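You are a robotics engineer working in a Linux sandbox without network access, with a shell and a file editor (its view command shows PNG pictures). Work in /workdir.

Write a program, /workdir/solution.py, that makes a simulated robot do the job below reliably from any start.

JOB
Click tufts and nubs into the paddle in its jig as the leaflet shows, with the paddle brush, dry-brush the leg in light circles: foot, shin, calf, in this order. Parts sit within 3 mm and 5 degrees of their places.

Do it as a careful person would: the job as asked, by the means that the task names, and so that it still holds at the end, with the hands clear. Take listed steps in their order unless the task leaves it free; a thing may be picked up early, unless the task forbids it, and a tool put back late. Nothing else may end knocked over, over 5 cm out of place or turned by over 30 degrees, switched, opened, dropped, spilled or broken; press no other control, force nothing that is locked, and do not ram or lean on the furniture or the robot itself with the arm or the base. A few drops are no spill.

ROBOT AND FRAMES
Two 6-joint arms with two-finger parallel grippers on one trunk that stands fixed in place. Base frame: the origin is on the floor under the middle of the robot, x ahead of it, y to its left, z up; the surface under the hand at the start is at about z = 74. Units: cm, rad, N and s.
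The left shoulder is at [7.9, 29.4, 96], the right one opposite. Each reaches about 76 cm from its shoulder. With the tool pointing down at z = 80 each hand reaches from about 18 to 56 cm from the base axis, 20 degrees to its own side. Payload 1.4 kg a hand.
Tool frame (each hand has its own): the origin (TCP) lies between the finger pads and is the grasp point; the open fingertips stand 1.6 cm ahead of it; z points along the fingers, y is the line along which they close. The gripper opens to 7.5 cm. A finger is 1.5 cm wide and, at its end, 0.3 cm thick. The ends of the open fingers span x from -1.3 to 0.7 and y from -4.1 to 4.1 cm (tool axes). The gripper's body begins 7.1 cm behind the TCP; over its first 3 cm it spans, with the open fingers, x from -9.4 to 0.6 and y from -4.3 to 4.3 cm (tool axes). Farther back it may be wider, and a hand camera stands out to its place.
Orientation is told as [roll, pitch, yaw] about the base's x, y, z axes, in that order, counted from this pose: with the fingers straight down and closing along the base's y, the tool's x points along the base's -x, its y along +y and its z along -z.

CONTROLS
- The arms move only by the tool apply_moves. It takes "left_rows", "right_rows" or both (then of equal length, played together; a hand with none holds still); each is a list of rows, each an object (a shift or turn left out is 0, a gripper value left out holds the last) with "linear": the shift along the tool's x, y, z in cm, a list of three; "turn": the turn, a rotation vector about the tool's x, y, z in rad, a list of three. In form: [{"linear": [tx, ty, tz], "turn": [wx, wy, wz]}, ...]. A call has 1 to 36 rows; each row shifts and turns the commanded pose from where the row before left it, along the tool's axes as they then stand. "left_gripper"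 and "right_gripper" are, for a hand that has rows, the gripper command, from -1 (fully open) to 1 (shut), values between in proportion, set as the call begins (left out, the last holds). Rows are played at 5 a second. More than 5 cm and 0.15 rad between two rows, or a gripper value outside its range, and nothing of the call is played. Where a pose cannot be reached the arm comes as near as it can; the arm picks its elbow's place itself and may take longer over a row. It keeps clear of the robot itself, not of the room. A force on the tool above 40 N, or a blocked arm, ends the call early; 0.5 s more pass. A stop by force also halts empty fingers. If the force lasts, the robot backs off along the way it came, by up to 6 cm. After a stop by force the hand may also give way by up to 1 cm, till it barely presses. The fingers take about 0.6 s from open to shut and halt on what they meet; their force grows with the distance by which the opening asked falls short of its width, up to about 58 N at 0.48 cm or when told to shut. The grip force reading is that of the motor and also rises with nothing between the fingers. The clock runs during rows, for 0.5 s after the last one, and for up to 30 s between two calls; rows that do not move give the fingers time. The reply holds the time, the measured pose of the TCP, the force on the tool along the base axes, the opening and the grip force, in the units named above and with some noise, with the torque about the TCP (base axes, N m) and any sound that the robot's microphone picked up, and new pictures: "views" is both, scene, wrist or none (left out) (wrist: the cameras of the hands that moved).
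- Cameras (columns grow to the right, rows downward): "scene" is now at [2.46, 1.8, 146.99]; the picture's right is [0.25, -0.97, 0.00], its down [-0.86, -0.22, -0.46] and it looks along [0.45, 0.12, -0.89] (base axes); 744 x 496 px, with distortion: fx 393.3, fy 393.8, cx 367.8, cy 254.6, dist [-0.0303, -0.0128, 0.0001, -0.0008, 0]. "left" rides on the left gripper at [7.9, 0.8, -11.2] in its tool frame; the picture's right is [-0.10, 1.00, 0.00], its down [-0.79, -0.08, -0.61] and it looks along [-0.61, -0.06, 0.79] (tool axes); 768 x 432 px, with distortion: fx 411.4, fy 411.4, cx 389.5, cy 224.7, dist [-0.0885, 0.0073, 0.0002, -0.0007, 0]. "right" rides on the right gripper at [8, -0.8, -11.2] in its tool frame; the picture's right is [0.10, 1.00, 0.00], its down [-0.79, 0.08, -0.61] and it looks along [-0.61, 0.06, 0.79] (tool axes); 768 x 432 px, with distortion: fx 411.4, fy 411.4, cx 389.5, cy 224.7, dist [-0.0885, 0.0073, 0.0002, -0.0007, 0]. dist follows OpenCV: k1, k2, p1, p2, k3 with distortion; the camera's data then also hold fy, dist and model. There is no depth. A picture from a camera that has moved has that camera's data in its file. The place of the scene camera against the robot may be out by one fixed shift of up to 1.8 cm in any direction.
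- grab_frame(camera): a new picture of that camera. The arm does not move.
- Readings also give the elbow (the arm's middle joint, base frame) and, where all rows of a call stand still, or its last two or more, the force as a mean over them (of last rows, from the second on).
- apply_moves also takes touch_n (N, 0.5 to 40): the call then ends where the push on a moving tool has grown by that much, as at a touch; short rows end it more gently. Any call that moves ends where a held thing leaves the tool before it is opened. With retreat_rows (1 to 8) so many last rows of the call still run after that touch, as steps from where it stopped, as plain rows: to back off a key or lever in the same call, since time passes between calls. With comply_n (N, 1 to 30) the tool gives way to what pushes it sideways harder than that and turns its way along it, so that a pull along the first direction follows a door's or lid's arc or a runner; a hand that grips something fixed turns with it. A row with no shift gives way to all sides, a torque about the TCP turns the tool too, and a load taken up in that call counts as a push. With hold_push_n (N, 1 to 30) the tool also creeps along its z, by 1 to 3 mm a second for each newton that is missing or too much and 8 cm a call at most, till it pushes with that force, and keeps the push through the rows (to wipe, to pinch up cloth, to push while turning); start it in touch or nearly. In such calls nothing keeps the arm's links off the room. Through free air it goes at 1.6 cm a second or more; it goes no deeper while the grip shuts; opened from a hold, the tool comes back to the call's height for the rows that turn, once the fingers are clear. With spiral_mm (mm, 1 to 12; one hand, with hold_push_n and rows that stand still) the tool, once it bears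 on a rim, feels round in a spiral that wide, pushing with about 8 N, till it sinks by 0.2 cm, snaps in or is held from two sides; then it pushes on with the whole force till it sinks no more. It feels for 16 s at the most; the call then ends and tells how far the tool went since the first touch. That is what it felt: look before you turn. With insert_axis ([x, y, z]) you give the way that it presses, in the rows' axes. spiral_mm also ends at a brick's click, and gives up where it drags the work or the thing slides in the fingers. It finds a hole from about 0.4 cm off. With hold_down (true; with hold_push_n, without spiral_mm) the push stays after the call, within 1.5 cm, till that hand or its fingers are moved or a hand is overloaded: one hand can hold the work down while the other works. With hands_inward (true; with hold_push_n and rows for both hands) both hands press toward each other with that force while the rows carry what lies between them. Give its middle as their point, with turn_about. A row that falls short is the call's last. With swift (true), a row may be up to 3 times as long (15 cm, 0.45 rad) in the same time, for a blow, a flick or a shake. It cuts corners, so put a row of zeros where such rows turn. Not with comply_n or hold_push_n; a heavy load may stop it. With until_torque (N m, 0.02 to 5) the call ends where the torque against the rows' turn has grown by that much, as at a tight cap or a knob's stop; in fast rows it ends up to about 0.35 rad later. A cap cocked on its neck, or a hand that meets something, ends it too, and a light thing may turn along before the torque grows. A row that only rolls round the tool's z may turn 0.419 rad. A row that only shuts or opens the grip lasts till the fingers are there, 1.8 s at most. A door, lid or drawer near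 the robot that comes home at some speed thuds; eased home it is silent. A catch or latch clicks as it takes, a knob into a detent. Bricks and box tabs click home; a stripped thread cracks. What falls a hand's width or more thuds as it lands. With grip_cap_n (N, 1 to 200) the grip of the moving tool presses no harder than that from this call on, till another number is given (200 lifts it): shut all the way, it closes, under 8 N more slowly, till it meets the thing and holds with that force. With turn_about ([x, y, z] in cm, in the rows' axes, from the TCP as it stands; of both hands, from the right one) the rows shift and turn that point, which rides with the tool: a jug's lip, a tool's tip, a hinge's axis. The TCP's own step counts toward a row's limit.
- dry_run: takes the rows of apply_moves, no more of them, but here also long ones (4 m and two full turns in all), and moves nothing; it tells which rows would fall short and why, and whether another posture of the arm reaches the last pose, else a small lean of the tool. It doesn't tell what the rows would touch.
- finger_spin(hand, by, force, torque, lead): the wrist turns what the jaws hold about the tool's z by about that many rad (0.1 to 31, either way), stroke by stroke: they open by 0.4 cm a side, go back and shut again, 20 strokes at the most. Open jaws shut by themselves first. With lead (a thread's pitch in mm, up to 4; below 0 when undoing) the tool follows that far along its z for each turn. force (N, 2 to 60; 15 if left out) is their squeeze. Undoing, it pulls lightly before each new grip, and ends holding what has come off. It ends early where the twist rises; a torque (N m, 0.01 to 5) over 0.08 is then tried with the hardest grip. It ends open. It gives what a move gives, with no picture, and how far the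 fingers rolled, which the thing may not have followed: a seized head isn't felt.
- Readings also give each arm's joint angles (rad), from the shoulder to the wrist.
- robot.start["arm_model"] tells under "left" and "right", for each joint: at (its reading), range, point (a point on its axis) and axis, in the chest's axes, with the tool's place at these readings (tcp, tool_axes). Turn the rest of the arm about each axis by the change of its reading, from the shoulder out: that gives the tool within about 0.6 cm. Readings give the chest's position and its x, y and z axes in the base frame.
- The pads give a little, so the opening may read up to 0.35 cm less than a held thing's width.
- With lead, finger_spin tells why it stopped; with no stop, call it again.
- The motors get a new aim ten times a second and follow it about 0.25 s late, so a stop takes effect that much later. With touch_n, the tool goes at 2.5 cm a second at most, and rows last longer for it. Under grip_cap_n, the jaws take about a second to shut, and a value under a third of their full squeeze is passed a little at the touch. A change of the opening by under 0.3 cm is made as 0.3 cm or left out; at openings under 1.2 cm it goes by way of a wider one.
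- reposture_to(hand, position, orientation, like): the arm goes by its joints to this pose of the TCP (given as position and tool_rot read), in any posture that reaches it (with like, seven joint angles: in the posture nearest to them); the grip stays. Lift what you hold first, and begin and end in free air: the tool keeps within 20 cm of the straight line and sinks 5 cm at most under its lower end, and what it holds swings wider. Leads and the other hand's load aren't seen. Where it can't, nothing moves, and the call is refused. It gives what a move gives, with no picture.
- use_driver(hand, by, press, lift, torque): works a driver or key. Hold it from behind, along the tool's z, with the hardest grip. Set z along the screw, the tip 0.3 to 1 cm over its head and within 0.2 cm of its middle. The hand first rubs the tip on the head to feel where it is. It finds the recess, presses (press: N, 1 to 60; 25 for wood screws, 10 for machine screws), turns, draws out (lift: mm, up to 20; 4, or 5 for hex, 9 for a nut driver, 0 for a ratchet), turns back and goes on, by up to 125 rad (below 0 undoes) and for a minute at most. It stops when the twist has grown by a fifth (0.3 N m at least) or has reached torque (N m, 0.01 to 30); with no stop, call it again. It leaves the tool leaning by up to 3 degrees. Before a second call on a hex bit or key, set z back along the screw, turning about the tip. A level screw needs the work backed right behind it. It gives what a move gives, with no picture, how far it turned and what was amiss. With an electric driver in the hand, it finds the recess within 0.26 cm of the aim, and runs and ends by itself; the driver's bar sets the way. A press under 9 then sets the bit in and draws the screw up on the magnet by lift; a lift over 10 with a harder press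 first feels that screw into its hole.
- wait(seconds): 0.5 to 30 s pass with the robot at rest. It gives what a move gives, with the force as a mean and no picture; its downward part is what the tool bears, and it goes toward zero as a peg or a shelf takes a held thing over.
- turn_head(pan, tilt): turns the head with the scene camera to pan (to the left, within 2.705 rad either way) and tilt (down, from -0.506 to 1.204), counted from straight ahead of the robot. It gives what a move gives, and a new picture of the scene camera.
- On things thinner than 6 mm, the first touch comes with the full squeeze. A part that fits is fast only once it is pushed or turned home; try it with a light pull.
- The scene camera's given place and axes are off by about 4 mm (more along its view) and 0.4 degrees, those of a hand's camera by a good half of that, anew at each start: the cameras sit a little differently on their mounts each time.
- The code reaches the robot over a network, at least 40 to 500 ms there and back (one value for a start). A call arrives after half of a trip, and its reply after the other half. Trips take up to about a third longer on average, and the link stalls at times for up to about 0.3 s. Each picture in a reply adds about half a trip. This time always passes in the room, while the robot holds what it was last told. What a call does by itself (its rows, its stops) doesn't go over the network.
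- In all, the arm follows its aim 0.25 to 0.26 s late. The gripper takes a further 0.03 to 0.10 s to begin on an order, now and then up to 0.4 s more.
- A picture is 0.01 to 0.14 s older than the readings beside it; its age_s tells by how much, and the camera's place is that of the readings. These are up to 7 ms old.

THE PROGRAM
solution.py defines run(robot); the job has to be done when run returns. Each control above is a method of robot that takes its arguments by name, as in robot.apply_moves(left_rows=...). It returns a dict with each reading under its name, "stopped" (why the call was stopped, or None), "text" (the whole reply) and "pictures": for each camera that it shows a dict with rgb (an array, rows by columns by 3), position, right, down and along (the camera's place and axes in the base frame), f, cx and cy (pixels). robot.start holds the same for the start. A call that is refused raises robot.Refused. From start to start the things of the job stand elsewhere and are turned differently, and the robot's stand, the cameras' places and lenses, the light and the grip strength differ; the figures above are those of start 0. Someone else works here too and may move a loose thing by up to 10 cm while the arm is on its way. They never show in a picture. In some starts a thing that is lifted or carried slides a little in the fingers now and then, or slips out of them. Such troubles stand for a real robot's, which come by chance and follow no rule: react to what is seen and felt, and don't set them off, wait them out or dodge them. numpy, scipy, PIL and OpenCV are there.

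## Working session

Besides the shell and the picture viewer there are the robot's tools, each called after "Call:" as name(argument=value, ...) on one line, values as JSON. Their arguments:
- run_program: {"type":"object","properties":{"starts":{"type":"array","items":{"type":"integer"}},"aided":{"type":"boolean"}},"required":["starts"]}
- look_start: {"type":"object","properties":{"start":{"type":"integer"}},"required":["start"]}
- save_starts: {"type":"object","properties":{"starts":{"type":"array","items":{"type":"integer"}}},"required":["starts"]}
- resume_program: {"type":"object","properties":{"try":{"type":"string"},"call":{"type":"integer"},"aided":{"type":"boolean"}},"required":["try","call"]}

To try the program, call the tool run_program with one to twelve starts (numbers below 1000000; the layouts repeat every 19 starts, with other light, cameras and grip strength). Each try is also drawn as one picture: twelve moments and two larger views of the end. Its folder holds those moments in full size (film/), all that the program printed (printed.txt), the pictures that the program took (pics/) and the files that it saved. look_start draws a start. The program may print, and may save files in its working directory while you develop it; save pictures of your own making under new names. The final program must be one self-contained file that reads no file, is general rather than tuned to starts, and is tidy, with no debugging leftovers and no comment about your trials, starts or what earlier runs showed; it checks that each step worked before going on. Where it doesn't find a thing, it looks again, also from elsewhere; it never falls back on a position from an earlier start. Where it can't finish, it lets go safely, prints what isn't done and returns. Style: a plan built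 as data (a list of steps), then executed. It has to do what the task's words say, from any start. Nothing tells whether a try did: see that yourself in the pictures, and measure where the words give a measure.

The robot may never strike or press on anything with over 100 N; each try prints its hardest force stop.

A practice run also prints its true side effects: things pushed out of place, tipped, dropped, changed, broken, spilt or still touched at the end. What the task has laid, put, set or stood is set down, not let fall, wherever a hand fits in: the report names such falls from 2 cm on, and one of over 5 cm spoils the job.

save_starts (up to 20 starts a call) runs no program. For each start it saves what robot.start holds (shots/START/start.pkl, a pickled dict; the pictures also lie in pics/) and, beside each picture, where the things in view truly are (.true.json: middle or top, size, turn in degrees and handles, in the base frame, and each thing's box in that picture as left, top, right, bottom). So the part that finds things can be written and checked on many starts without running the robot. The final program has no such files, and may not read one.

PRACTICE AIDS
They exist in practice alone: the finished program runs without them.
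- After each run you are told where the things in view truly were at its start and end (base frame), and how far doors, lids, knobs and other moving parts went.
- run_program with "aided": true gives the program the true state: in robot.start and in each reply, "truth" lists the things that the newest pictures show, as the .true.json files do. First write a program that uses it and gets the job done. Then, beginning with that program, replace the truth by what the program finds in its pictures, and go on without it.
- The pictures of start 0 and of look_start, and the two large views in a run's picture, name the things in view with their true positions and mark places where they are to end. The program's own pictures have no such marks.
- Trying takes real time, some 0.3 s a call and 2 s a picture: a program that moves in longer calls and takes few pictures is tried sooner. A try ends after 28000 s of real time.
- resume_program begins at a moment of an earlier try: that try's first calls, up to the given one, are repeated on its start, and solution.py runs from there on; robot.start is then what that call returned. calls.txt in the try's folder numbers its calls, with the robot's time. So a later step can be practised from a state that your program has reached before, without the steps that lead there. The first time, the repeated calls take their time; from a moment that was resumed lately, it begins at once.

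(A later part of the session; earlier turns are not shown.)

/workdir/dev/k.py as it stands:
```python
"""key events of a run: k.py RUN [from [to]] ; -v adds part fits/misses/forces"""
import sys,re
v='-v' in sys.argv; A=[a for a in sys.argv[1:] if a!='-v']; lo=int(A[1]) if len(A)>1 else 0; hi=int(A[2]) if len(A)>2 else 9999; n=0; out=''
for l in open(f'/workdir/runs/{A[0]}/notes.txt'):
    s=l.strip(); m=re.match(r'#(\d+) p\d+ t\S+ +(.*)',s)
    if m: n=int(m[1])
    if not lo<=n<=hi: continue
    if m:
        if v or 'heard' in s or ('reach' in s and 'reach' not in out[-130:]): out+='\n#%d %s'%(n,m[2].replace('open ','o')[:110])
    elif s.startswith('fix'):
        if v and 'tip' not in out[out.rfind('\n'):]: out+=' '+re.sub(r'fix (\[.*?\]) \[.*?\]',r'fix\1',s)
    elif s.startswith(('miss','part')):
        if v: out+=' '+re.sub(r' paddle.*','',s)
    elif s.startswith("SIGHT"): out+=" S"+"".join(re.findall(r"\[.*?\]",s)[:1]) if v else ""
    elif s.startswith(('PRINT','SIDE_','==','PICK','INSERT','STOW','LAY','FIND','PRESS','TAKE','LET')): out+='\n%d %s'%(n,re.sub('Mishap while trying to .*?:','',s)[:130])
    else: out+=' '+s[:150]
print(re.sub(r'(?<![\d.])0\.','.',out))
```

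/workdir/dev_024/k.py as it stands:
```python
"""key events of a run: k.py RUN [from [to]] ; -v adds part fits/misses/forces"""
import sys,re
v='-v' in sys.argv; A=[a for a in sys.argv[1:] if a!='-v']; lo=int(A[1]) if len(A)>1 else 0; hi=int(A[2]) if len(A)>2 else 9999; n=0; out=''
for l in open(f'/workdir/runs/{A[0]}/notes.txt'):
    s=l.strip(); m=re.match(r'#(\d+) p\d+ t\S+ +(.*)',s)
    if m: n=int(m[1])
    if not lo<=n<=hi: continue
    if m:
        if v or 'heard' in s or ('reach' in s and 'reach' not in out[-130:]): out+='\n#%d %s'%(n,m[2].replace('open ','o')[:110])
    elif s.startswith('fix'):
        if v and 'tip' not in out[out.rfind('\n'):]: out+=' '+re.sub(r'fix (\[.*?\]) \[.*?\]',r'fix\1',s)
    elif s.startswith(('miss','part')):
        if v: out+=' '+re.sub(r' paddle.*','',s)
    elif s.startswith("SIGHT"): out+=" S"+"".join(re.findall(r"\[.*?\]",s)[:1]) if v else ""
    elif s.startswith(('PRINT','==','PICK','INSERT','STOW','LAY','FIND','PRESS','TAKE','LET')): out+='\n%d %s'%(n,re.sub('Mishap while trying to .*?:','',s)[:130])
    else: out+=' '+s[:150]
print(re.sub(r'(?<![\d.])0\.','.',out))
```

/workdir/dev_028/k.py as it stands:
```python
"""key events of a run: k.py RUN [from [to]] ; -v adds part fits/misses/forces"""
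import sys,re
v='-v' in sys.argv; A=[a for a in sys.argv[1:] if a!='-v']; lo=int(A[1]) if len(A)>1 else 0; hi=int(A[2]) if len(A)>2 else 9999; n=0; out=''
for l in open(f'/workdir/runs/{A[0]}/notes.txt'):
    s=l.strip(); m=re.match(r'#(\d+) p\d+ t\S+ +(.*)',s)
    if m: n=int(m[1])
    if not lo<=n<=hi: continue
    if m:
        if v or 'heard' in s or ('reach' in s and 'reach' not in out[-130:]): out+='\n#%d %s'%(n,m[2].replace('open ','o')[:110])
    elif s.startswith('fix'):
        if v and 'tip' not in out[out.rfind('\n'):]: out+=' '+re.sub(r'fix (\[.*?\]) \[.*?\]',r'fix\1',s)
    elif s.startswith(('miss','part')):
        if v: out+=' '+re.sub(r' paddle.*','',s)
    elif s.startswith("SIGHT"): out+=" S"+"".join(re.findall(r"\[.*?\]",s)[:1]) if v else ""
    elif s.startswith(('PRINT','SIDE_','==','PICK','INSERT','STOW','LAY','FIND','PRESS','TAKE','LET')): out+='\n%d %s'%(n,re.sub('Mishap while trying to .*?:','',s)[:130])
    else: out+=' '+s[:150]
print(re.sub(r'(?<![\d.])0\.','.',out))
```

```bash
cd /workdir; cat dev/p5_assembly.py
```

```text
# ---------------------------------------------------------------- clicking the parts in

CARRY_Z = 83.3    # a carried part's foot clears the fitted tufts at this height
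TOUCH = 10        # a push that the joints' friction doesn't explain


def grip_on(kind, heading, tilt, depth=1.0, beyond=0.0):
    """The tool's pose in the frame of an upright part, with the fingertips so deep below its top
    and so far beyond its axis."""
    axes = tool_axes(heading, tilt)
    return pose(UP * (HEIGHT[kind] - depth) - axes @ (FINGERTIP + (beyond, 0, 0)), axes)


def least_tilt(arm, place, aside=0.0):
    """The hand leans outward the more, the farther it has to reach."""
    for tilt in np.arange(0.28, 0.8, 0.03):
        goal = pose(place) @ grip_on("pale", arm.bearing(place) + aside, tilt)
        if arm.reaches(raised(goal, 3)):
            return tilt
    return 9.0


def finger_room(points, parts):
    """The least gap between some points of the fingers and some upright parts."""
    room = 9.0
    for part in parts:
        local = apply(inverse(part.frame), points)
        beside, above = norm(local[:, :2], axis=1) - WIDTH[part.kind] / 2, local[:, 2] - HEIGHT[part.kind]
        room = min(room, np.maximum(beside, above).min())
    return room


def seat(bench, hole):
    """The pose of a part that is home in a hole."""
    return bench.paddle.frame @ pose((*HOLES[hole], -PEG))


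def choose_part(bench, kind, hole):
    """The part, arm and tilt for a hole, such that the hands need lean little for the whole kind."""
    parts = [p for p in bench.parts if p.kind == kind and p.holder is None]
    holes = [h for k, h in LEAFLET if k == kind and h not in bench.filled]
    at_parts, at_holes = (np.array([[least_tilt(arm, frame[:3, 3]) for arm in bench.arms] for frame in frames])
                          for frames in ([p.frame for p in parts], [seat(bench, h) for h in holes]))
    tilts = np.maximum(at_holes[:, None], at_parts)
    costs = tilts + [0.06 * (arm is not (bench.viewer or bench.left)) for arm in bench.arms]
    row = holes.index(hole)
    column = dict(zip(*linear_sum_assignment(costs.min(2) ** 6)))[row]
    side = costs[row, column].argmin()
    if tilts[row, column, side] > 1:
        raise Failed("the part is out of reach")
    return parts[column], bench.arms[side], tilts[row, column, side]


def way_in(bench, arm, kind, hole, tilt):
    """The heading and the grip that leave the fingers most room between the fitted parts."""
    home = pose(seat(bench, hole)[:3, 3])
    near = [part for part in bench.filled.values() if norm(part.frame[:3, 3] - home[:3, 3]) < 3.5]
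    fingers = hand_points(WIDTH[kind] + 0.2)
    fingers = fingers[fingers[:, 2] > -1.4]
    options = []
    for aside in np.arange(-1.25, 1.26, 0.125):
        heading = arm.bearing(home[:3, 3]) + aside
        if aside == 0 or arm.reaches(raised(home @ grip_on(kind, heading, tilt), 2)):
            for depth, beyond in product((1.0, 1.2) if kind == "nub" else (0.8, 1.0), (-0.35, -0.15, 0.1, 0.3)):
                room = finger_room(apply(home @ grip_on(kind, heading, tilt, depth, beyond), fingers), near)
                merit = min(3 * room, room + 0.4, 0.9) + 0.3 * depth - 0.15 * abs(aside) - 0.2 * abs(beyond - 0.1)
                options.append((merit, heading, (tilt, depth, beyond)))
    return max(options)[1:]


def must_look(bench, arm):
    """Looks, if need be again from higher up and, where the hand is free, from farther back."""
    if not bench.look(arm):
        back = 5 * arm.frame[:3, 0] * (1, 1, 0) * (arm.frame[2, 3] > CARRY_Z + 1)
        arm.rise(2).shift(back).pause().play(views="wrist")
        if not bench.look(arm):
            raise Failed("the hand camera doesn't find the board")


def hover(bench, arm, place, heights, aside=0.0):
    """Looks at a place from some heights. The camera looks ahead, so the hand stays short of it."""
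    park(bench, bench.other(arm))
    heading = arm.bearing(place) + aside
    for height in heights:
        spot = (*place[:2], PLATE_Z) + rot(UP * heading) @ (-height, 0, height)
        goal = pose(spot) @ grip_on("pale", heading, min(least_tilt(arm, spot, aside), 0.8))
        arm.to(goal, 0.8).pause().play(WIDE, views="wrist")
        must_look(bench, arm)


def survey(bench, side):
    """Looks at the rack from above, to learn how far an arm's readings are off."""
    hover(bench, getattr(bench, side), (0, -15 if side == "left" else -20), (11, 8))


def pick(bench, arm, part, goal, width, wander=0.06):
    """Grips a part with the tool at a goal and queues its lifting. Between the closing
    fingers the part may wander by about so much."""
    above = raised(goal, CARRY_Z - part.frame[2, 3])
    if bench.viewer is not arm or part.astray:
        park(bench, bench.other(arm))
        arm.to(raised(above, 1), 0.8).pause().play(views="wrist")
        bench.look(arm)
    arm.to(above, 0.8).to(raised(goal, 2.3), 0.3, ease=True).pause().play(width + 1.6, views="wrist")
    must_look(bench, arm)
    fit = bench.fit_part(part, level(2 * wander, 0), 6)
    if fit.support < 0.3:
        raise Failed("the part is not where it was")
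    goal = pose(gap(part.frame, fit.frame)[:3]) @ goal
    part.put(fit.frame)
    for attempt in range(4):
        arm.nudge(goal, ease=True, gain=0.55 if attempt else 0.9).play(views="wrist")
        must_look(bench, arm)
        if norm(arm.miss(goal) @ goal[:3, :3] * (1, 0.7, 0.8)) < 0.16 + 0.04 * attempt:
            break
        if arm.push > 1.5 * TOUCH:
            raise Failed("something is in the fingers' way")
    arm.pause(2).play(0, views="wrist")
    must_look(bench, arm)
    if abs(arm.opening + 0.2 - width) > 0.4:
        raise Failed("the fingers missed the part")
    resting = bench.fit_part(part, (np.array([wander, wander, 0.01]), wander / 2), 50 * wander)
    lifted = bench.fit_part(part, (np.array([0.02, 0.02, 0.3]), 0.02), 12)
    part.put((lifted if lifted.support > resting.support + 0.15 else resting).frame, arm)
    arm.rise(1, 0.12).rise(CARRY_Z - part.frame[2, 3] - 0.5).pause()


def fit_held(bench, part):
    """Fits a held part to its own hand's picture, which tells nothing along the line of sight."""
    arm = part.holder
    lever = part.frame[:3, 3] - apply(arm.frame, FINGERTIP - (0, 0, 0.5))
    sight = part.frame[:3, 3] - arm.camera[:3, 3]
    across = arm.frame[:3, 1]
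    upward = np.cross(sight, across) / norm(sight)
    axes = np.array([upward, across, np.cross(upward, across)]).T
    return bench.fit_part(part, (np.array([0.1, 0.05, 0.005]), np.array([0.02, 0.005, 0.02]), axes, lever), 9)


def still_held(bench, part):
    """Looks whether the part sits in the fingers as it did."""
    if part.holder.opening < EMPTY:
        raise Failed("the part slipped out")
    must_look(bench, part.holder)
    fit = fit_held(bench, part)
    steady = fit.support > 0.28 and norm(gap(part.frame, fit.frame)[:3]) < 0.15
    if steady and fit.support > (0.35 if part.kind == "nub" else 0.5):
        part.put(fit.frame, part.holder)
    return steady


def along_pads(shift, turn, tool):
    """Shifts and turns, as for leeway(), of something that slides between a tool's fingers."""
    return np.array([shift, 0, shift]), np.array([0, turn, 0]), tool[:3, :3]


def view_from_side(bench, part):
    """Holds a part before the other hand's camera, to see how it has slid or swung in the fingers."""
    arm, other = part.holder, bench.other(part.holder)
    place = apply(arm.base, (arm.pivots[0] + other.pivots[0]) / 2 + (36, 0, -2))
    arm.to(pose(place, tool_axes(arm.bearing(place), 0.3)), 0.8).play()
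    other.to(pose(place, tool_axes(other.bearing(place), 0.6)) @ pose((9, 0, -12))).pause().play(WIDE, views="wrist")
    bench.view, bench.viewer = bench.link.view(other.side), other
    tool, eye = arm.frame, other.camera[:3, 3]
    flank = finger_flank(np.sign(apply(inverse(tool), eye)[1]) * arm.opening / 2)
    for reach in (36, 6):
        hand = bench.fit(placed(flank, tool), tool, along_pads(0.5, 0.003, tool), reach, front=other.fingers, spacing=2.0)
        tool = hand.frame
    head, fits = pose(UP * (HEIGHT[part.kind] - 0.5)), []
    for swing in np.arange(-1.2, 1.3, 0.2):
        guess = tool @ moved(part.offset @ head, np.array([0, 0, 0, 0, swing, 0]))
        fits.append(bench.fit(far_first(placed(PART[part.kind], guess @ inverse(head)), eye), guess,
                              along_pads(0.2, 0.1, tool), 9, front=placed(flank[:1], tool), spacing=1.5))
    best = max(fits, key=lambda fit: fit.support * fit.samples ** 0.3)
    park(bench, other)
    if min(hand.support, best.support) < 0.45:
        raise Failed("the part is not to be seen from the side")
    part.offset = inverse(tool) @ best.frame @ inverse(head)
    bench.view, bench.viewer = bench.link.view(arm.side), arm
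    part.put(fit_held(bench, part).frame, arm)


def try_peg(bench, part, home, wary):
    """Lines the peg up over its hole and lowers it; True if it has gone in. It isn't pushed where
    it meets the rim, nor, when wary, where the part seems to have moved in the fingers."""
    arm, peg = part.holder, apply(part.offset, UP * PEG / 2)
    above = raised(home(), CARRY_Z - (home() @ part.offset)[2, 3])
    arm.to(above, 0.8).pause().to(raised(home(), 3.4), 0.25, ease=True).pause().play(views="wrist")
    for attempt in range(6):
        if (not still_held(bench, part) and wary) or arm.push > TOUCH:
            return False
        if attempt == 5 or attempt and norm(arm.miss(home(), peg)[:2]) < 0.07 + 0.02 * attempt:
            break
        arm.nudge(raised(home(), 1.2), peg, ease=True, gain=0.55 if attempt else 0.9).play(views="wrist")
    for height, gain, beside in ((0.3, 0.55, 0.2), (-0.25, 1.0, 0.0)):
        arm.nudge(raised(home(), height), peg, 0.07, gain=gain).play(views="wrist")
        must_look(bench, arm)
        lack = arm.miss(home(), peg)
        if -lack[2] > 0.45 and norm(lack[:2]) >= beside:
            return False
    return True


def lower_peg(bench, part, home):
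    """Guides the held part's peg into a hole; home() is the tool's pose once it is in."""
    arm, gripped = part.holder, part.offset
    for attempt in range(4):
        if try_peg(bench, part, home, wary=not attempt):
            return
        arm.rise(2, 0.15).rise(4)
        view_from_side(bench, part)
        room = finger_room(apply(home(), hand_points(arm.opening)), bench.filled.values())
        slid, swung = norm(gap(gripped, part.offset)[:3]), angle_between(gripped[:3, 2], part.offset[:3, 2])
        if slid > 0.2 and (swung > 0.2 or room < 0.1 or not arm.reaches(raised(home(), 2))):
            raise Failed("the part sits askew in the fingers")
        if slid < 0.2:
            part.offset = moved(gripped, gap(gripped, part.offset) * np.repeat([0.5, 0.2], 3))
    raise Failed("the peg doesn't find its hole")


def over_hole(bench, part, hole, heading):
    """The tool pose that holds the part upright in its seat."""
    axis = part.offset[:3, 2]
    axes = tool_axes(heading, np.arctan2(-axis[0], -axis[2]))
    axes = rot(np.cross(axes @ axis, UP)) @ axes
    return pose(seat(bench, hole)[:3, 3] - axes @ part.offset[:3, 3], axes)


def press_down(bench, arm, clicks):
    """Presses, harder and with a wiggle if need be, till so many parts have clicked; then eases off."""
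    at_rest = arm.read
    for force, wiggle in ((14, 0), (5, 3), (4, 5)):
        if bench.link.clicks < clicks:
            arm.press(-UP * np.clip(30 - arm.push, 0, force), 0.08)
            for way in np.array([(1, 0, 0), (-2, 0, 0), (1, 1, 0), (0, -2, 0), (0, 1, 0)])[:5 * wiggle]:
                arm.press(wiggle * way, 0.3)
            arm.pause().play()
    arm.queue(at_rest, 0.3).play()


def insert(bench, kind, hole):
    """Takes a part from the rack and presses it into its hole."""
    part, arm, tilt = choose_part(bench, kind, hole)
    heading, grip = way_in(bench, arm, kind, hole, tilt)
    place = part.frame[:3, 3]
    try:
        pick(bench, arm, part, pose(place) @ grip_on(kind, arm.bearing(place), *grip), WIDTH[kind])
        lower_peg(bench, part, lambda: over_hole(bench, part, hole, heading))
        press_down(bench, arm, len(bench.filled) + 1)
    except Failed:
        if bench.link.clicks <= len(bench.filled):
            part.astray = True
            raise
    note_fitted(bench, part, hole)
    arm.play(WIDTH[kind] + 0.3)
    arm.rise(1.5, 0.15).rise(4).play()


def note_fitted(bench, part, hole):
    part.put(seat(bench, hole), bench.paddle)
    bench.filled[hole] = part


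def press_home(bench, hole):
    """Presses on top of a part that stands in its hole, with the corner of the shut fingers."""
    part, corner = bench.filled[hole], FINGERTIP + (0.55, 0, 0)
    place = part.frame[:3, 3]
    arm = min(bench.arms, key=lambda a: least_tilt(a, place))
    axes = tool_axes(arm.bearing(place), least_tilt(arm, place))

    def goal(height):
        return pose(apply(part.frame, UP * (HEIGHT[part.kind] + height)) - axes @ corner, axes)

    hover(bench, arm, place, [6])
    clicks, there = bench.link.clicks, bench.fit_part(part, (0.1, 0.02), 3).support > 0.47
    if there:
        arm.to(goal(2), 0.4, ease=True).pause().play(0, views="wrist")
        for height, gain in ((0.8, 0.9), (0.7, 0.55), (-0.6, 0.55)):
            must_look(bench, arm)
            arm.nudge(goal(height), corner, 0.1, height > 0, gain).play(views="wrist")
        must_look(bench, arm)
        there = arm.miss(goal(0), corner)[2] < 0.35 or bench.link.clicks > clicks
        if there:
            press_down(bench, arm, clicks + 1)
        arm.rise(1.5, 0.15).rise(3).play()
    if not there:
        bench.filled.pop(hole).lose()
        raise Failed(f"no part stands in the {hole} hole")


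def click_in(bench, kind, hole):
    """Clicks a part into a hole, and any that has come out of an earlier one."""
    if not bench.in_jig:
        put_back(bench)
    for kind, hole in LEAFLET[:LEAFLET.index((kind, hole)) + 1]:
        for part in [p for p in bench.parts if p.astray and hole not in bench.filled]:
            stand_up(bench, part)
            if part.kind == kind and norm(gap(part.frame, seat(bench, hole))[:3]) < 0.5:
                note_fitted(bench, part, hole)
        if hole not in bench.filled:
            insert(bench, kind, hole)
    newest = list(bench.filled)[-1]
    suspects = sorted((h for h, part in bench.filled.items() if HEIGHT[part.kind] == HEIGHT[kind]),
                      key=lambda h: norm(np.subtract(HOLES[h], HOLES[newest])))
    for hole in suspects[:1] + suspects[:4]:
        if bench.link.clicks < len(bench.filled):
            press_home(bench, hole)
    if bench.link.clicks < len(bench.filled):
        raise Failed("a part doesn't click home")
```

```bash
cd /workdir; python3 dev/k.py 028_start40 8 22 -v | cut -c1-260; echo; python3 dev/k.py 028_start48 20 50 -v | cut -c1-220; ls runs/028_start40 runs/028_start40/pics | head -60
```

```text
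#8 L16 o7.51 F[-4.9, 4.4, -1.2] fix[-.47 -1.02 .26] tip [-8.65 -9.36 90.38] sup .93
#9 L3 o7.51 F[2.6, -2.0, .9] fix[-.14 .08 -.08] tip [-6.73 -9.97 86.90] sup .93
9 == click a nub part into the middle far hole
9 PICK left nub [-14.30 -22.50 75.90] [-.00 .52 1.40]
#10 L16 o2.94 F[-2.5, 3.6, 1.3] fix[.35 .22 -.22] tip [-14.05 -22.26 79.68] sup .86 part nub 1.0 [.01 .00 .00 .00 .00 .00] miss [-.19 -.31 -2.33]
#11 L10 o2.94 F[.3, -.3, 1.2] fix[.04 .03 -.04] tip [-14.17 -22.52 77.32] sup .86 miss [-.08 -.05 .03]
#12 L2 o1.16 F[-3.5, 4.4, 1.2] fix[-.05 -.03 -.01] tip [-14.04 -22.85 77.32] sup .81 part nub .45 [.02 -.00 .00 .30 .37 -.15] part nub .49 [.00 .01 .03 -.45 -.02 -.07]
12 INSERT 78.2 [1.84 .15 80.25] [-.01 .53]
#13 L25 o1.16 F[-3.2, 2.2, 1.4] fix[.10 -.12 .48] tip [2.54 -.17 83.00] sup .93 part nub .64 [.02 -.01 .04 .11 -.01 -.06] miss [-.02 .00 -2.91]
#14 L10 o1.16 F[-6.5, 4.2, .1] fix[.04 .06 -.08] tip [2.51 -.11 80.02] sup .94 part nub .6 [-.00 .00 .00 .12 -.01 -.06] miss [.02 -.08 -1.13]
#15 L4 o1.19 F[.3, -.2, 5.7] fix[.02 -.03 .07] tip [2.60 -.31 79.51] sup .94 miss [-.04 .09 -.62]
#16 L4 o1.24 F[-1.8, .6, 15.5] fix[-.06 -.08 .20] tip [2.59 -.26 79.40] sup .94 miss [-.01 .02 -.52]
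16 SIDE_VIEW
#17 L11 o1.24 F[4.0, -4.3, -1.3] heard: snap
#18 R12 o7.51 F[-2.1, -2.1, -.9]  .86 .86 .56 .56 .51 .82 .86 .77 .71 .86 .71 .73 .62 .61 .50
#19 R12 o7.51 F[-2.2, .7, -.9]
#20 grab_frame part nub .39 [-.15 .11 -.21 -.09 .06 -.05] SIDE [-.35 -.01 -.14 .11 -18.31 -.01]
#21 L1 o1.73 F[5.0, -4.6, .6] heard: thud
#22 L6 o1.73 F[-1.9, 1.0, -2.5] heard: thud, thud
22 == click a nub part into the middle hole
22 PICK left nub [.70 -11.50 75.90] [.00 .64 1.40]


#20 L10 o1.22 F[-2.5, 1.0, 21.0] heard: snap
#21 L3 o1.22 F[-1.2, .7, -1.6]
#22 L1 o1.72 F[5.8, -3.0, -.4]
#23 L6 o1.72 F[-.5, .8, -1.8]
23 == click a nub part into the middle hole
23 PICK left nub [.70 -11.50 75.90] [.00 .61 1.40]
#24 L15 o3.02 F[-7.0, 5.3, .6] fix[-.16 .13 -.18] tip [.85 -11.41 79.81] sup .86 part nub 1.0 [-.02 .01 -.00 .00 .00 .00] miss [-.12 -.12 -2.45]
#25 L10 o3.02 F[.2, .7, 1.8] fix[.09 .03 .05] tip [.76 -11.41 77.37] sup .86 miss [-.01 -.12 -.02]
#26 L2 o1.20 F[-3.1, 3.2, .9] fix[-.09 -.08 -.02] tip [.59 -11.59 77.29] sup .86 part nub .18 [-.00 -.10 .01 3.04 -.99 -.09] part nub .17 [-.01 -.01 .10 .51 -.48 .00]
26 INSERT 78.2 [-.82 .36 80.14] [.17 .62]
#27 L21 o1.20 F[-3.7, 1.8, 1.2] fix[.06 -.05 .14] tip [-.30 .06 82.51] sup .9 part nub .45 [.07 -.03 .14 -1.43 .55 .14]
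27 SIDE_VIEW
#28 L11 o1.20 F[-4.7, 3.4, -1.3]
#29 R11 o7.50 F[.0, -1.3, .5]  .88 .88 .30 .32 .61 .90 1.00 1.00 1.00 1.00 .92 .55 .37 .39 .42
#30 R11 o7.50 F[-1.8, .7, -1.9]
#31 grab_frame part nub .5 [-.05 .04 -.07 -.52 .41 .31] SIDE [-.02 -.00 -.25 .54 3.14 -.49]
#32 L15 o1.20 F[-1.0, 1.6, 1.0] fix[.02 .02 -.00] tip [-.10 .06 82.11] sup .93 part nub .5 [-.00 -.00 -.01 -.49 .18 .06] miss [.19 -.11 -2.23]
#33 L10 o1.20 F[.7, .4, 2.1] fix[-.01 -.01 .03] tip [.13 -.16 80.09] sup .92 part nub .49 [-.00 -.00 .00 -.28 .09 .02] miss [-.05 .10 -1.41]
#34 L11 o1.20 F[-4.0, 3.0, 1.1] fix[-.04 -.09 -.01] tip [-.01 .04 79.72] sup .91 part nub .49 [-.00 -.01 .00 -.44 .15 .01] miss [.10 -.10 -1.04]
#35 L11 o1.20 F[-.2, 1.2, 1.0] fix[.07 .12 .01] tip [.20 .05 79.88] sup .92 part nub .48 [.00 -.00 .01 .01 -.01 -.00] miss [-.12 -.08 -1.22]
#36 L11 o1.20 F[-1.5, 1.9, 1.5] fix[-.01 .01 -.01] tip [.19 -.00 79.98] sup .92 part nub .48 [-.01 .00 -.01 -.01 -.00 .01] miss [-.11 -.03 -1.30]
#37 L5 o1.24 F[-1.3, 1.3, 4.6] fix[-.05 .01 .04] tip [.10 -.10 79.27] sup .91 miss [-.00 .05 -.60]
#38 L4 o1.24 F[-5.9, 2.9, 14.9] fix[-.07 .01 .19] tip [.14 -.06 79.15] sup .88 miss [.00 -.01 -.49]
38 SIDE_VIEW
#39 L11 o1.24 F[-4.0, 2.7, -1.4] heard: snap
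#40 R11 o7.50 F[-2.2, -1.8, -1.8]  .88 .90 .57 .51 .49 .92 1.00 1.00 1.00 .60 .49 .43 .37 .40 .00
#41 R11 o7.50 F[-1.4, 1.3, -1.8]
#42 grab_frame part nub .29 [-.04 .09 -.09 -.11 .17 .21] SIDE [-.59 .05 -.26 .07 -18.37 -.27]
#43 L1 o1.76 F[-5.8, 3.2, -1.1]
#44 L6 o1.76 F[-5.4, 4.2, -1.9]
44 == click a nub part into the middle near hole
44 PICK right nub [-6.80 -28.00 75.90] [-.00 .52 1.40]
#45 L12 o1.76 F[-2.4, -2.2, -2.4]
#46 R11 o7.50 F[-3.5, -1.1, .6] fix[.06 .04 -.06] tip [-7.36 -28.00 85.69] sup .58
#47 R11 o2.98 F[.7, -.3, 1.0] fix[.16 -.08 .07] tip [-6.96 -27.94 79.70] sup .59 part nub 1.0 [-.00 .00 .00 .00 .00 .00] miss [.03 -.08 -2.47]
#48 R9 o2.98 F[-3.3, -.9, 1.8] fix[-.02 .03 .00] tip [-7.12 -28.13 77.06] sup .63 miss [.19 .11 .17]
#49 R10 o2.98 F[-1.7, .0, 1.5] fix[.04 .02 .05] tip [-6.85 -28.01 77.26] sup .65 miss [-.08 -.02 -.03]
#50 R2 o1.16 F[-1.4, .0, 1.1] fix[-.03 .05 -.09] tip [-6.80 -27.98 77.19] sup .58 part nub .5 [.00 .01 .00 -1.04 .16 .15] part nub .53 [-.01 .01 .04 -.72 -.66 .05]
50 INSERT 78.2 [-2.66 -.44 80.13] [-.27 .52]
runs/028_start40:
calls.txt
film
film.png
log.pkl
notes.txt
pics
printed.txt
solution.py

runs/028_start40/pics:
000_left.json
000_left.png
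000_right.json
000_right.png
000_scene.json
000_scene.png
003_scene.json
003_scene.png
004_scene.json
004_scene.png
005_right.json
005_right.png
006_right.json
006_right.png
009_left.json
009_left.png
010_left.json
010_left.png
012_left.json
012_left.png
013_left.json
013_left.png
015_left.json
015_left.png
016_left.json
016_left.png
018_left.json
018_left.png
019_left.json
019_left.png
020_left.json
020_left.png
023_right.json
023_right.png
026_left.json
026_left.png
030_left.json
030_left.png
031_left.json
031_left.png
033_left.json
033_left.png
034_left.json
034_left.png
036_left.json
036_left.png
041_scene.json
041_scene.png
042_scene.json
```

```bash
cd /workdir; cat dev/p3_arm.py dev/p4_bench.py
```

```text
# ---------------------------------------------------------------- the arms

JOINTS = [0, 1, 3, 4, 5, 6]           # the third reading belongs to no joint
FINGERTIP = np.array([0, 0, 1.55])
WIDE, EMPTY = 7.5, 0.6                # the widest opening, and one that holds nothing
PLAY = np.array([0.008, 0.012, 0, 0, 0, 0])          # a turn that takes up the shoulder's play
GIVE = 0.01 / np.array([270, 270, 270, 28, 20, 20])  # how far each joint gives, rad per N cm


class Link:
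    """The robot's controls and its newest readings."""

    def __init__(self, robot):
        self.robot, self.reply = robot, robot.start
        self.clicks = 0                 # parts heard to snap in, less those heard to pop out

    def __call__(self, control, **arguments):
        try:
            self.reply = {**self.reply, **getattr(self.robot, control)(**arguments)}
        except self.robot.Refused as refusal:
            raise Failed(f"{control} was refused: {refusal}") from None
        self.clicks += self.reply["text"].count("snap") - self.reply["text"].count("pop")
        return self.reply

    def view(self, camera):
        if camera not in self.reply["pictures"]:
            self("grab_frame", camera=camera)
        return View(self.reply["pictures"][camera])


class Arm:
    """One arm. Goals are true poses in the board's frame; moves are queued, then played."""

    def __init__(self, link, side):
        self.link, self.side = link, side
        model, chest = link.reply["arm_model"][side], np.array(link.reply["chest position"], float)
        self.zero, self.limits, pivots, axes = (np.array(model[key], float)[JOINTS]
                                                for key in ("at", "range", "point", "axis"))
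        self.pivots, self.axes = pivots + chest, axes / norm(axes, axis=1, keepdims=True)
        self.zero_tool = pose(model["tcp"] + chest, Rotation.from_matrix(np.array(model["tool_axes"]).T).as_matrix())
        self.base = pose()              # the robot's base, seen from the board
        self.offsets = np.zeros(6)      # what the true joint angles have beyond their readings
        self.doubt = np.diag(np.r_[0.02, 0.012, 0.012, 0.07, 0.07, 0.07, 1.5, 1.5, 1.0] ** 2)
        self.slack = np.zeros(6)        # what the last picture showed beyond base and offsets
        self.joints = self.aim = self.solve(self.read, self.zero)[0]    # as read and as commanded
        self.goal, self.command, self.rows = None, self.read, []
        self.eye = inverse(self.read) @ link.view(side).frame
        self.seen_from = None           # where the tool was when it last saw the board

    # ---- readings

    def reading(self, name):
        return np.array(self.link.reply[f"{self.side}_{name}"], float)

    @property
    def read(self):
        axes = Rotation.from_euler("xyz", self.reading("tool_rot")).as_matrix() @ TOOL_DOWN
        return pose(self.reading("position"), axes)

    @property
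    def opening(self):
        return float(self.reading("opening"))

    @property
    def push(self):
        """The upward force on the tool, with the joints' friction in it."""
        return self.reading("ft_force")[2]

    @property
    def frame(self):
        return self.bent((0, 0, 0))

    def bent(self, wrist):
        """The tool's pose if the wrist's joints are off by so much more."""
        return moved(self.base @ self.forward(self.joints + self.offsets + (0, 0, 0, *wrist))[0], self.slack)

    @property
    def camera(self):
        return self.frame @ self.eye

    @property
    def fingers(self):
        return placed(finger_solids(self.opening), self.frame)

    def bearing(self, place):
        """The heading from the shoulder to a place."""
        return heading_of(np.asarray(place)[:2] - apply(self.base, self.pivots[0])[:2])

    # ---- kinematics

    def forward(self, joints):
        """The tool's pose and Jacobian in the base frame."""
        chain, pivots, axes = pose(), [], []
        for pivot, axis, angle in zip(self.pivots, self.axes, joints - self.zero):
            pivots.append(apply(chain, pivot))
            axes.append(chain[:3, :3] @ axis)
            turn = chain[:3, :3] @ rot(axis * angle)
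            chain = pose(pivots[-1] - turn @ pivot, turn)
        tool = chain @ self.zero_tool
        return tool, np.hstack([np.cross(axes, tool[:3, 3] - pivots), axes]).T

    def solve(self, tool, joints, offsets=0.0, margin=0.0):
        """The joint readings that come nearest to a pose in the base frame, and what they lack
        to it. They keep a margin from their limits, and more from a straight elbow."""
        weights = np.array([1, 1, 1, 8, 8, 8])
        low, high = self.limits[:, 0] + margin, self.limits[:, 1] - margin
        low[2] += margin and margin + 0.38
        for _ in range(30):
            reached, jacobian = self.forward(joints + offsets)
            miss, jacobian = gap(reached, tool) * weights, jacobian * weights[:, None]
            for _ in range(2):
                step = np.linalg.solve(jacobian.T @ jacobian + 0.3 * np.eye(6), jacobian.T @ miss)
                jacobian = jacobian * np.where(step > 0, joints < high, joints > low)
            if norm(step) < 1e-4:
                break
            joints = np.clip(joints + step * min(1, 0.3 / np.abs(step).max()), low, high)
        return joints, miss / weights

    def seed(self, tool):
        """The joint angles from which to solve for a pose in the base frame."""
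        if norm(gap(self.command, tool)[3:]) < 1:
            return self.aim
        return np.r_[self.axes[0, 2] * heading_of(tool[:3, 3] - self.pivots[0]), self.zero[1:5], 0]

    def joints_for(self, goal, margin=0.04):
        tool = inverse(self.base) @ moved(goal, -self.slack)
        return self.solve(tool, self.seed(tool), self.offsets, margin)

    def reaches(self, goal):
        """Whether the joints have room to spare there, as they are read and as they truly stand,
        and the arm keeps clear of the trunk."""
        joints, lack = self.joints_for(goal, 0.16)
        truly = pose(self.forward(joints)[0][:3, 3], self.base[:3, :3].T @ goal[:3, :3])
        ahead, aside, _ = apply(truly, (0, 0, -24))
        return (norm(lack) < 0.01 and np.hypot(ahead, max(0, abs(aside) - 8)) > 19 and joints[0] < 1.22
                and norm(self.solve(truly, joints, margin=0.08)[1]) < 0.01)

    def correct(self, seen):
        """Kalman update of the joint offsets and of the base's place from a seen tool pose."""
        change, base = np.zeros(9), self.base
        for _ in range(3):
            tool, jacobian = self.forward(self.joints + self.offsets + change[:6])
            slopes = np.hstack([np.kron(np.eye(2), base[:3, :3]) @ jacobian, np.eye(6, 3)])
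            noise = np.diag(np.repeat([0.15, 0.008], 3) ** 2)
            gain = self.doubt @ slopes.T @ np.linalg.inv(slopes @ self.doubt @ slopes.T + noise)
            change = gain @ (gap(pose(change[6:]) @ base @ tool, seen) + slopes @ change)
        self.offsets, self.base = self.offsets + change[:6], pose(change[6:]) @ base
        self.doubt += np.diag(np.repeat([0.001, 0.006, 0.01], 3) ** 2) - gain @ slopes @ self.doubt
        self.slack = gap(self.base @ self.forward(self.joints + self.offsets)[0], seen)
        self.seen_from = seen[:3, 3]

    # ---- moves

    def queue(self, end, pace=1.0):
        """Rows to a commanded pose, as straight as the arm can go; pace is the share of full speed."""
        start, change = self.command, gap(self.command, end)
        halfway = self.forward((self.aim + self.solve(end, self.seed(end))[0]) / 2)[0]
        if gap(start, halfway)[3:] @ change[3:] < -1:     # the wrist can't roll the short way round
            change[3:] *= 1 - 2 * np.pi / norm(change[3:])
        count = max(1, int(np.ceil(max(norm(change[:3]) / 4.5, norm(change[3:]) / 0.135) / pace)))
        for share in np.arange(1, count + 1) / count:
            self.step_to(self.solve(moved(start, change * share), self.aim, margin=0.03)[0])
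        return self

    def step_to(self, joints):
        self.aim, size = joints, 9
        while size > 1:
            step = gap(pose(), inverse(self.command) @ self.forward(joints)[0])
            size = max(1, norm(step[:3]) / 4.95, norm(step[3:]) / 0.149)
            step = np.r_[np.round(step[:3] / size, 2), np.round(step[3:] / size, 4)]    # as the robot rounds it
            self.command = self.command @ moved(pose(), step)
            self.rows.append({"linear": step[:3].tolist(), "turn": step[3:].tolist()})

    def pause(self, rows=1):
        self.rows += [{"linear": [0, 0, 0]}] * rows
        return self

    def ease_down(self, end, pace):
        """Comes slowly down to a commanded pose, always from the same side, so that the joints'
        play and friction act the same way each time."""
        start = self.solve(raised(end, 1), self.aim, margin=0.03)[0] - PLAY
        return self.queue(self.forward(start)[0], pace).pause().queue(end, 0.07)

    def to(self, goal, pace=1.0, ease=False):
        joints, lack = self.joints_for(goal)
        if norm(lack[:3]) > 1:
            raise Failed(f"the place is out of the {self.side} arm's reach")
        self.goal = goal
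        return (self.ease_down if ease else self.queue)(self.forward(joints)[0], pace)

    def shift(self, way, pace=0.4):
        return self.queue(pose(way @ self.base[:3, :3]) @ self.command, pace)

    def rise(self, height, pace=0.4):
        return self.shift(UP * height, pace)

    def strain(self, force, point=(0, 0, 0)):
        """How far the joints give when a point of the tool exerts a force."""
        tool, jacobian = self.forward(self.joints + self.offsets)
        force = force @ self.base[:3, :3]
        return GIVE * (np.r_[force, np.cross(tool[:3, :3] @ point, force)] @ jacobian)

    def press(self, force, pace=0.15):
        """Adds a force to what the tool exerts on something that stays where it is."""
        return self.queue(self.forward(self.aim + self.strain(force))[0], pace)

    def nudge(self, goal, point=FINGERTIP, pace=0.15, ease=False, gain=1.0):
        """Changes the command by what a point of the tool lacks to its place at the goal. Of what
        it missed the last goal by, only a share is made good. Small turns only unsettle the arm."""
        way = (self.miss(goal, point) - (1 - gain) * self.miss(self.goal, point)) @ self.base[:3, :3]
        turn = gap(self.frame, goal)[3:] @ self.base[:3, :3]
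        axes = rot(turn * (norm(turn) > 0.04)) @ self.command[:3, :3]
        self.goal, end = goal, pose(apply(self.command, point) + way - axes @ point, axes)
        return (self.ease_down if ease else self.queue)(end, pace).pause()

    def play(self, opening=None, **options):
        """Plays the queued rows and sets the opening as they begin."""
        rows, self.rows = self.rows or self.pause().rows, []
        if opening is not None:
            options[self.side + "_gripper"] = float(np.clip(1 - 2 * opening / WIDE, -1, 1))
        for first in range(0, len(rows), 36):
            reply = self.link("apply_moves", **{self.side + "_rows": rows[first:first + 36]}, **options)
            self.joints = self.solve(self.read, self.reading("joint angles")[JOINTS])[0]
            if reply["stopped"] or "out of reach" in reply["text"]:
                self.command, self.aim = self.read, self.joints
                break
        if reply["stopped"]:
            raise Failed(reply["stopped"].split(";")[0])

    def miss(self, goal, point=FINGERTIP):
        """From where a point of the tool is to where it would be at the goal."""
        return apply(goal, point) - apply(self.frame, point)


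# ---------------------------------------------------------------- where everything is

WRIST_BENDS = sorted(product((0, -0.11, 0.11), repeat=3), key=norm)[1:]


class Thing:
    """Something loose. It rides with its holder (an arm or the paddle), if it has one."""

    def __init__(self, kind, frame):
        self.kind, self.holder, self.offset = kind, None, frame
        self.astray = False             # whether it has to be looked for before it is used

    @property
    def frame(self):
        return self.holder.frame @ self.offset if self.holder else self.offset

    def put(self, frame, holder=None):
        self.holder, self.offset = holder, inverse(holder.frame) @ frame if holder else frame

    def lose(self):
        self.put(self.frame)
        self.astray = True


def level(shift, turn):
    """Shifts and turns, as for leeway(), of something that slides on a level surface."""
    return np.array([shift, shift, 0]), turn * UP


class Bench:
    """What is known of the robot and the things, kept up to date from pictures."""

    def __init__(self, robot):
        self.link = Link(robot)
        self.left, self.right = self.arms = Arm(self.link, "left"), Arm(self.link, "right")
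        self.paddle = Thing("paddle", IN_JIG)
        self.parts, self.leg = [], None
        self.filled = {}                # hole name: the part that was clicked into it
        self.grip = None                # how the brush is held
        self.grips_tried = []           # tool poses at which stray parts were gripped
        self.view = self.viewer = None  # the newest hand picture and the arm that took it
        self.base = pose()              # the robot's base, seen from the board, by the head camera

    def other(self, arm):
        return self.right if arm is self.left else self.left

    @property
    def in_jig(self):
        return not self.paddle.holder and not self.paddle.astray

    def part_solids(self, parts, eye):
        solids = []
        for part in sorted(parts, key=lambda p: -norm((p.frame[:3, 3] - eye) @ self.paddle.frame[:3, :2])):
            pieces = PART[part.kind] if part.holder in self.arms or part.astray else PART[part.kind][1:]
            solids += far_first(placed(pieces, part.frame, part), eye)
        return solids

    def fit(self, solids, origin, freedom, reach=0, behind=(), front=(), **options):
        """Fits solids to the newest hand picture. All is in the board's frame, the result too:
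        where the frame origin goes with them. freedom is the arguments of leeway()."""
        camera = self.viewer.camera
        back = inverse(camera)
        fit = self.view.fit(placed(solids, inverse(origin)), back @ origin,
                            np.kron(np.eye(2), back[:3, :3]) @ leeway(*freedom), reach,
                            placed(behind, back), placed(front, back), **options)
        return fit._replace(frame=camera @ fit.frame)

    def brush_solids(self, eye):
        fitted = self.part_solids([p for p in self.parts if p.holder is self.paddle], eye)
        if apply(inverse(self.paddle.frame), eye)[2] > 0:
            return placed(PADDLE, self.paddle.frame) + fitted
        return fitted + placed([s for s in PADDLE if s.name != "hole"], self.paddle.frame)

    def layers(self):
        """The solids of the board, of the paddle if it lies there, and of the viewing hand."""
        arm = self.viewer
        eye = arm.camera[:3, 3]
        loose, held = (self.part_solids([p for p in self.parts if p.holder is holder], eye) for holder in (None, arm))
        brush, hand = self.brush_solids(eye), arm.fingers + held
        return (BOARD + loose, brush, hand) if self.in_jig else (BOARD + loose, [], brush + hand)

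    def look(self, arm):
        """Finds from a new picture where the hand truly is, and how the paddle lies in its jig."""
        self.view, self.viewer = self.link.view(arm.side), arm
        known = int(arm.seen_from is not None and norm(arm.frame[:3, 3] - arm.seen_from) < 40)
        found = (any(self.find_hand(reaches) for reaches in [(15,)] * known + [(60, 9), (120, 21, 9)])
                 or any(self.find_hand((54, 12), wrist) for wrist in WRIST_BENDS * (not known)))
        if not self.in_jig:
            return found
        if not found:
            before = self.paddle.frame
            for turn in (0, 0.06, -0.06, 0.13, -0.13):
                self.paddle.put(IN_JIG @ pose(axes=rot(UP * turn)))
                if self.find_hand((60, 9)):
                    break
            else:
                self.paddle.put(before)
                return False
        if norm(arm.frame[:2, 3]) < 12:
            board, paddle, hand = self.layers()
            on_board = self.fit(board, IN_JIG, level(0.2, 0.015), 6, front=paddle + hand)
            on_paddle = self.fit(paddle, self.paddle.frame, level(0.2, 0.015), 6, board, hand)
            if min(on_board.support, on_paddle.support) > 0.45:
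                self.paddle.put(IN_JIG @ inverse(on_board.frame) @ on_paddle.frame)
                self.find_hand((6,))
        return True

    def find_hand(self, reaches, wrist=(0, 0, 0)):
        arm = self.viewer
        board, paddle, hand = self.layers()
        tool = arm.frame
        shown = tool @ inverse(arm.bent(wrist))
        for reach in reaches:
            fit = self.fit(placed(board + paddle, shown), tool, (1, 0.05), reach, front=hand)
            shown = fit.frame @ inverse(tool) @ shown
        found = fit.support > 0.5 and fit.samples > 90
        if found:
            arm.correct(inverse(shown) @ tool)
        return found

    def fit_part(self, part, freedom, reach=0):
        """Fits one part, turning it about its head, to the newest hand picture."""
        arm = self.viewer
        eye = arm.camera[:3, 3]
        solids = self.part_solids(self.parts, eye)
        mine = [index for index, solid in enumerate(solids) if solid.name is part]
        behind = BOARD + placed(PADDLE, self.paddle.frame) + solids[:mine[0]] + arm.fingers
        return self.fit(solids[mine[0]:mine[-1] + 1], part.frame, freedom, reach, behind, solids[mine[-1] + 1:],
                        spacing=2.0)


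def park(bench, arm):
    """Takes the hand up and out to its own side."""
    side = np.sign(arm.pivots[0, 1])
    spot = pose(arm.pivots[0] + (21, 15 * side, 6), tool_axes(0.6 * side, 0.1))
    if norm(gap(arm.command, spot)) > 1:
        arm.rise(np.clip(spot[2, 3] - 4 - arm.command[2, 3], 0, 6), 0.7).queue(spot).play()


def clear_hands(bench):
    for arm in bench.arms:
        park(bench, arm)


def search_from_above(view, camera, sketch, height):
    """The level pose at which a sketch (solids, lowest first) best matches the picture."""
    pitch = 0.5
    low, high = sketch[0].points.min(0)[:2], sketch[0].points.max(0)[:2]
    pattern = np.zeros((*np.round((high - low) / pitch).astype(int), 3), np.float32)
    for solid in sketch:
        corners = np.round((solid.points[:, :2] - low)[:, ::-1] / pitch * 8).astype(np.int32)
        cv2.fillConvexPoly(pattern, cv2.convexHull(corners), (CHANNELS @ COLOUR[solid.colour]).tolist(), shift=3)
    middle = camera[:3, 3] + camera[:3, 2] * (height - camera[2, 3]) / camera[2, 2]
    steps = np.arange(-70, 70, pitch)
    grid = np.stack(np.meshgrid(steps, steps, [height], indexing="ij"), -1)[:, :, 0]
    found = []
    for turn in np.arange(-0.8, 0.81, 0.05):
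        frame = pose((*middle[:2], 0), rot(UP * turn))
        points = apply(inverse(camera) @ frame, grid)
        points[..., 2] = np.maximum(points[..., 2], 1)
        match = cv2.matchTemplate(view.sample(view.project(points)), pattern, cv2.TM_CCOEFF_NORMED)
        row, column = np.unravel_index(match.argmax(), match.shape)
        found.append((match.max(), frame @ pose((steps[row] - low[0], steps[column] - low[1], 0))))
    return max(found, key=lambda entry: entry[0])[1]


def board_in(view):
    """The board's pose in the head camera's frame, or None."""
    model = BOARD + masking(placed(PADDLE, IN_JIG))
    sketch = [Solid("board", rounded(-21, 8, -32, 7, BOARD_Z, 0.1), "board", 0)] + model
    frame = inverse(view.frame) @ search_from_above(view, view.frame, sketch, PLATE_Z)
    freedom = leeway(1.5, np.array([0.004, 0.004, 0.05]), frame[:3, :3], -frame[:3, 2] * PLATE_Z)
    for reach in (12, 3):
        fit = view.fit(model, frame, freedom, reach, spacing=2.0)
        frame = fit.frame
    return frame if min(fit.support, fit.by_name.get("rack", 0)) > 0.6 else None


def leg_in(view, board):
    """The leg's pose in the board's frame, from the head camera's picture, or None."""
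    sketch = [Solid("board", rounded(-12, 12, -22, 22, 0, 0.1), "board", 0)] + LEG
    frame = board @ raised(search_from_above(view, inverse(board), sketch, SKIN_Z - 1.5), SKIN_Z)
    for reach in (6, 3):
        fit = view.fit(LEG, frame, leeway(*level(1, 0.05), frame[:3, :3]), reach, spacing=2.0)
        frame = fit.frame
    return inverse(board) @ frame if fit.support > 0.6 else None


def overviews(bench):
    """With the hands parked, yields head pictures that show the board, and its pose in each."""
    clear_hands(bench)
    pan, tilt = bench.link.robot.start["head pan, tilt"]
    for aside, down in ((0, 0), (0.3, -0.1), (-0.3, -0.1), (0.7, -0.2), (-0.7, -0.2), (0, -0.4), (0, 0)):
        bench.link("turn_head", pan=float(pan + aside), tilt=float(min(tilt + down, 1.2)))
        view = bench.link.view("scene")
        board = board_in(view)
        if board is not None:
            seen = view.frame @ board @ IN_JIG
            base = IN_JIG @ inverse(pose(seen[:3, 3], rot(UP * heading_of(seen[:3, 0]))))
            for arm in bench.arms:
                arm.base = base @ inverse(bench.base) @ arm.base
            bench.base = base
            yield view, board
    raise Failed("the head camera doesn't find what it looks for")


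def tone(colour):
    return np.log(np.asarray(colour, np.float32) + 15)


def unlike(change):
    """The size of a change of tone; mere brightness counts for less."""
    return norm(change - 0.6 * change.mean(-1, keepdims=True), axis=-1)


def tone_at(view, back, points):
    """The middling tone at some points of the board's frame."""
    pixels = np.clip(view.project(apply(back, points)), 0, view.size - 1)
    return tone(np.median(view.rgb[tuple(np.round(pixels).astype(int).T[::-1])], axis=0))


def find_cameras(bench):
    """Finds from the fingers in its picture where each hand camera truly sits."""
    for arm in bench.arms:
        view = bench.link.view(arm.side)
        fit = max((view.fit(finger_solids(arm.opening), raised(inverse(arm.eye), farther), leeway(0.17, 0.001), 12,
                            backdrop="plate") for farther in (0, -0.35, 0.35, -0.7, 0.7)), key=support)
        if fit.support < 0.58:
            raise Failed(f"the {arm.side} hand's camera doesn't find the fingers")
        arm.eye = inverse(fit.frame)


def find_board(bench):
    """Finds the board and what stands in the rack."""
    view, board = next(overviews(bench))
    kinds = [kind for kind, _ in LEAFLET]
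    tones = [tone_at(view, board, ring(x, y, PLATE_Z + 1.6, 0.25)) - tone_at(view, board, ring(x, y, PLATE_Z, 2.2))
             + tone(COLOUR["plate"]) for x, y in SOCKETS]
    costs = [[unlike(seen - tone(COLOUR[kind])) for kind in kinds] for seen in tones]
    bench.parts = [Thing(kinds[column], pose((*SOCKETS[row], PLATE_Z - PEG)))
                   for row, column in zip(*linear_sum_assignment(costs))]
```

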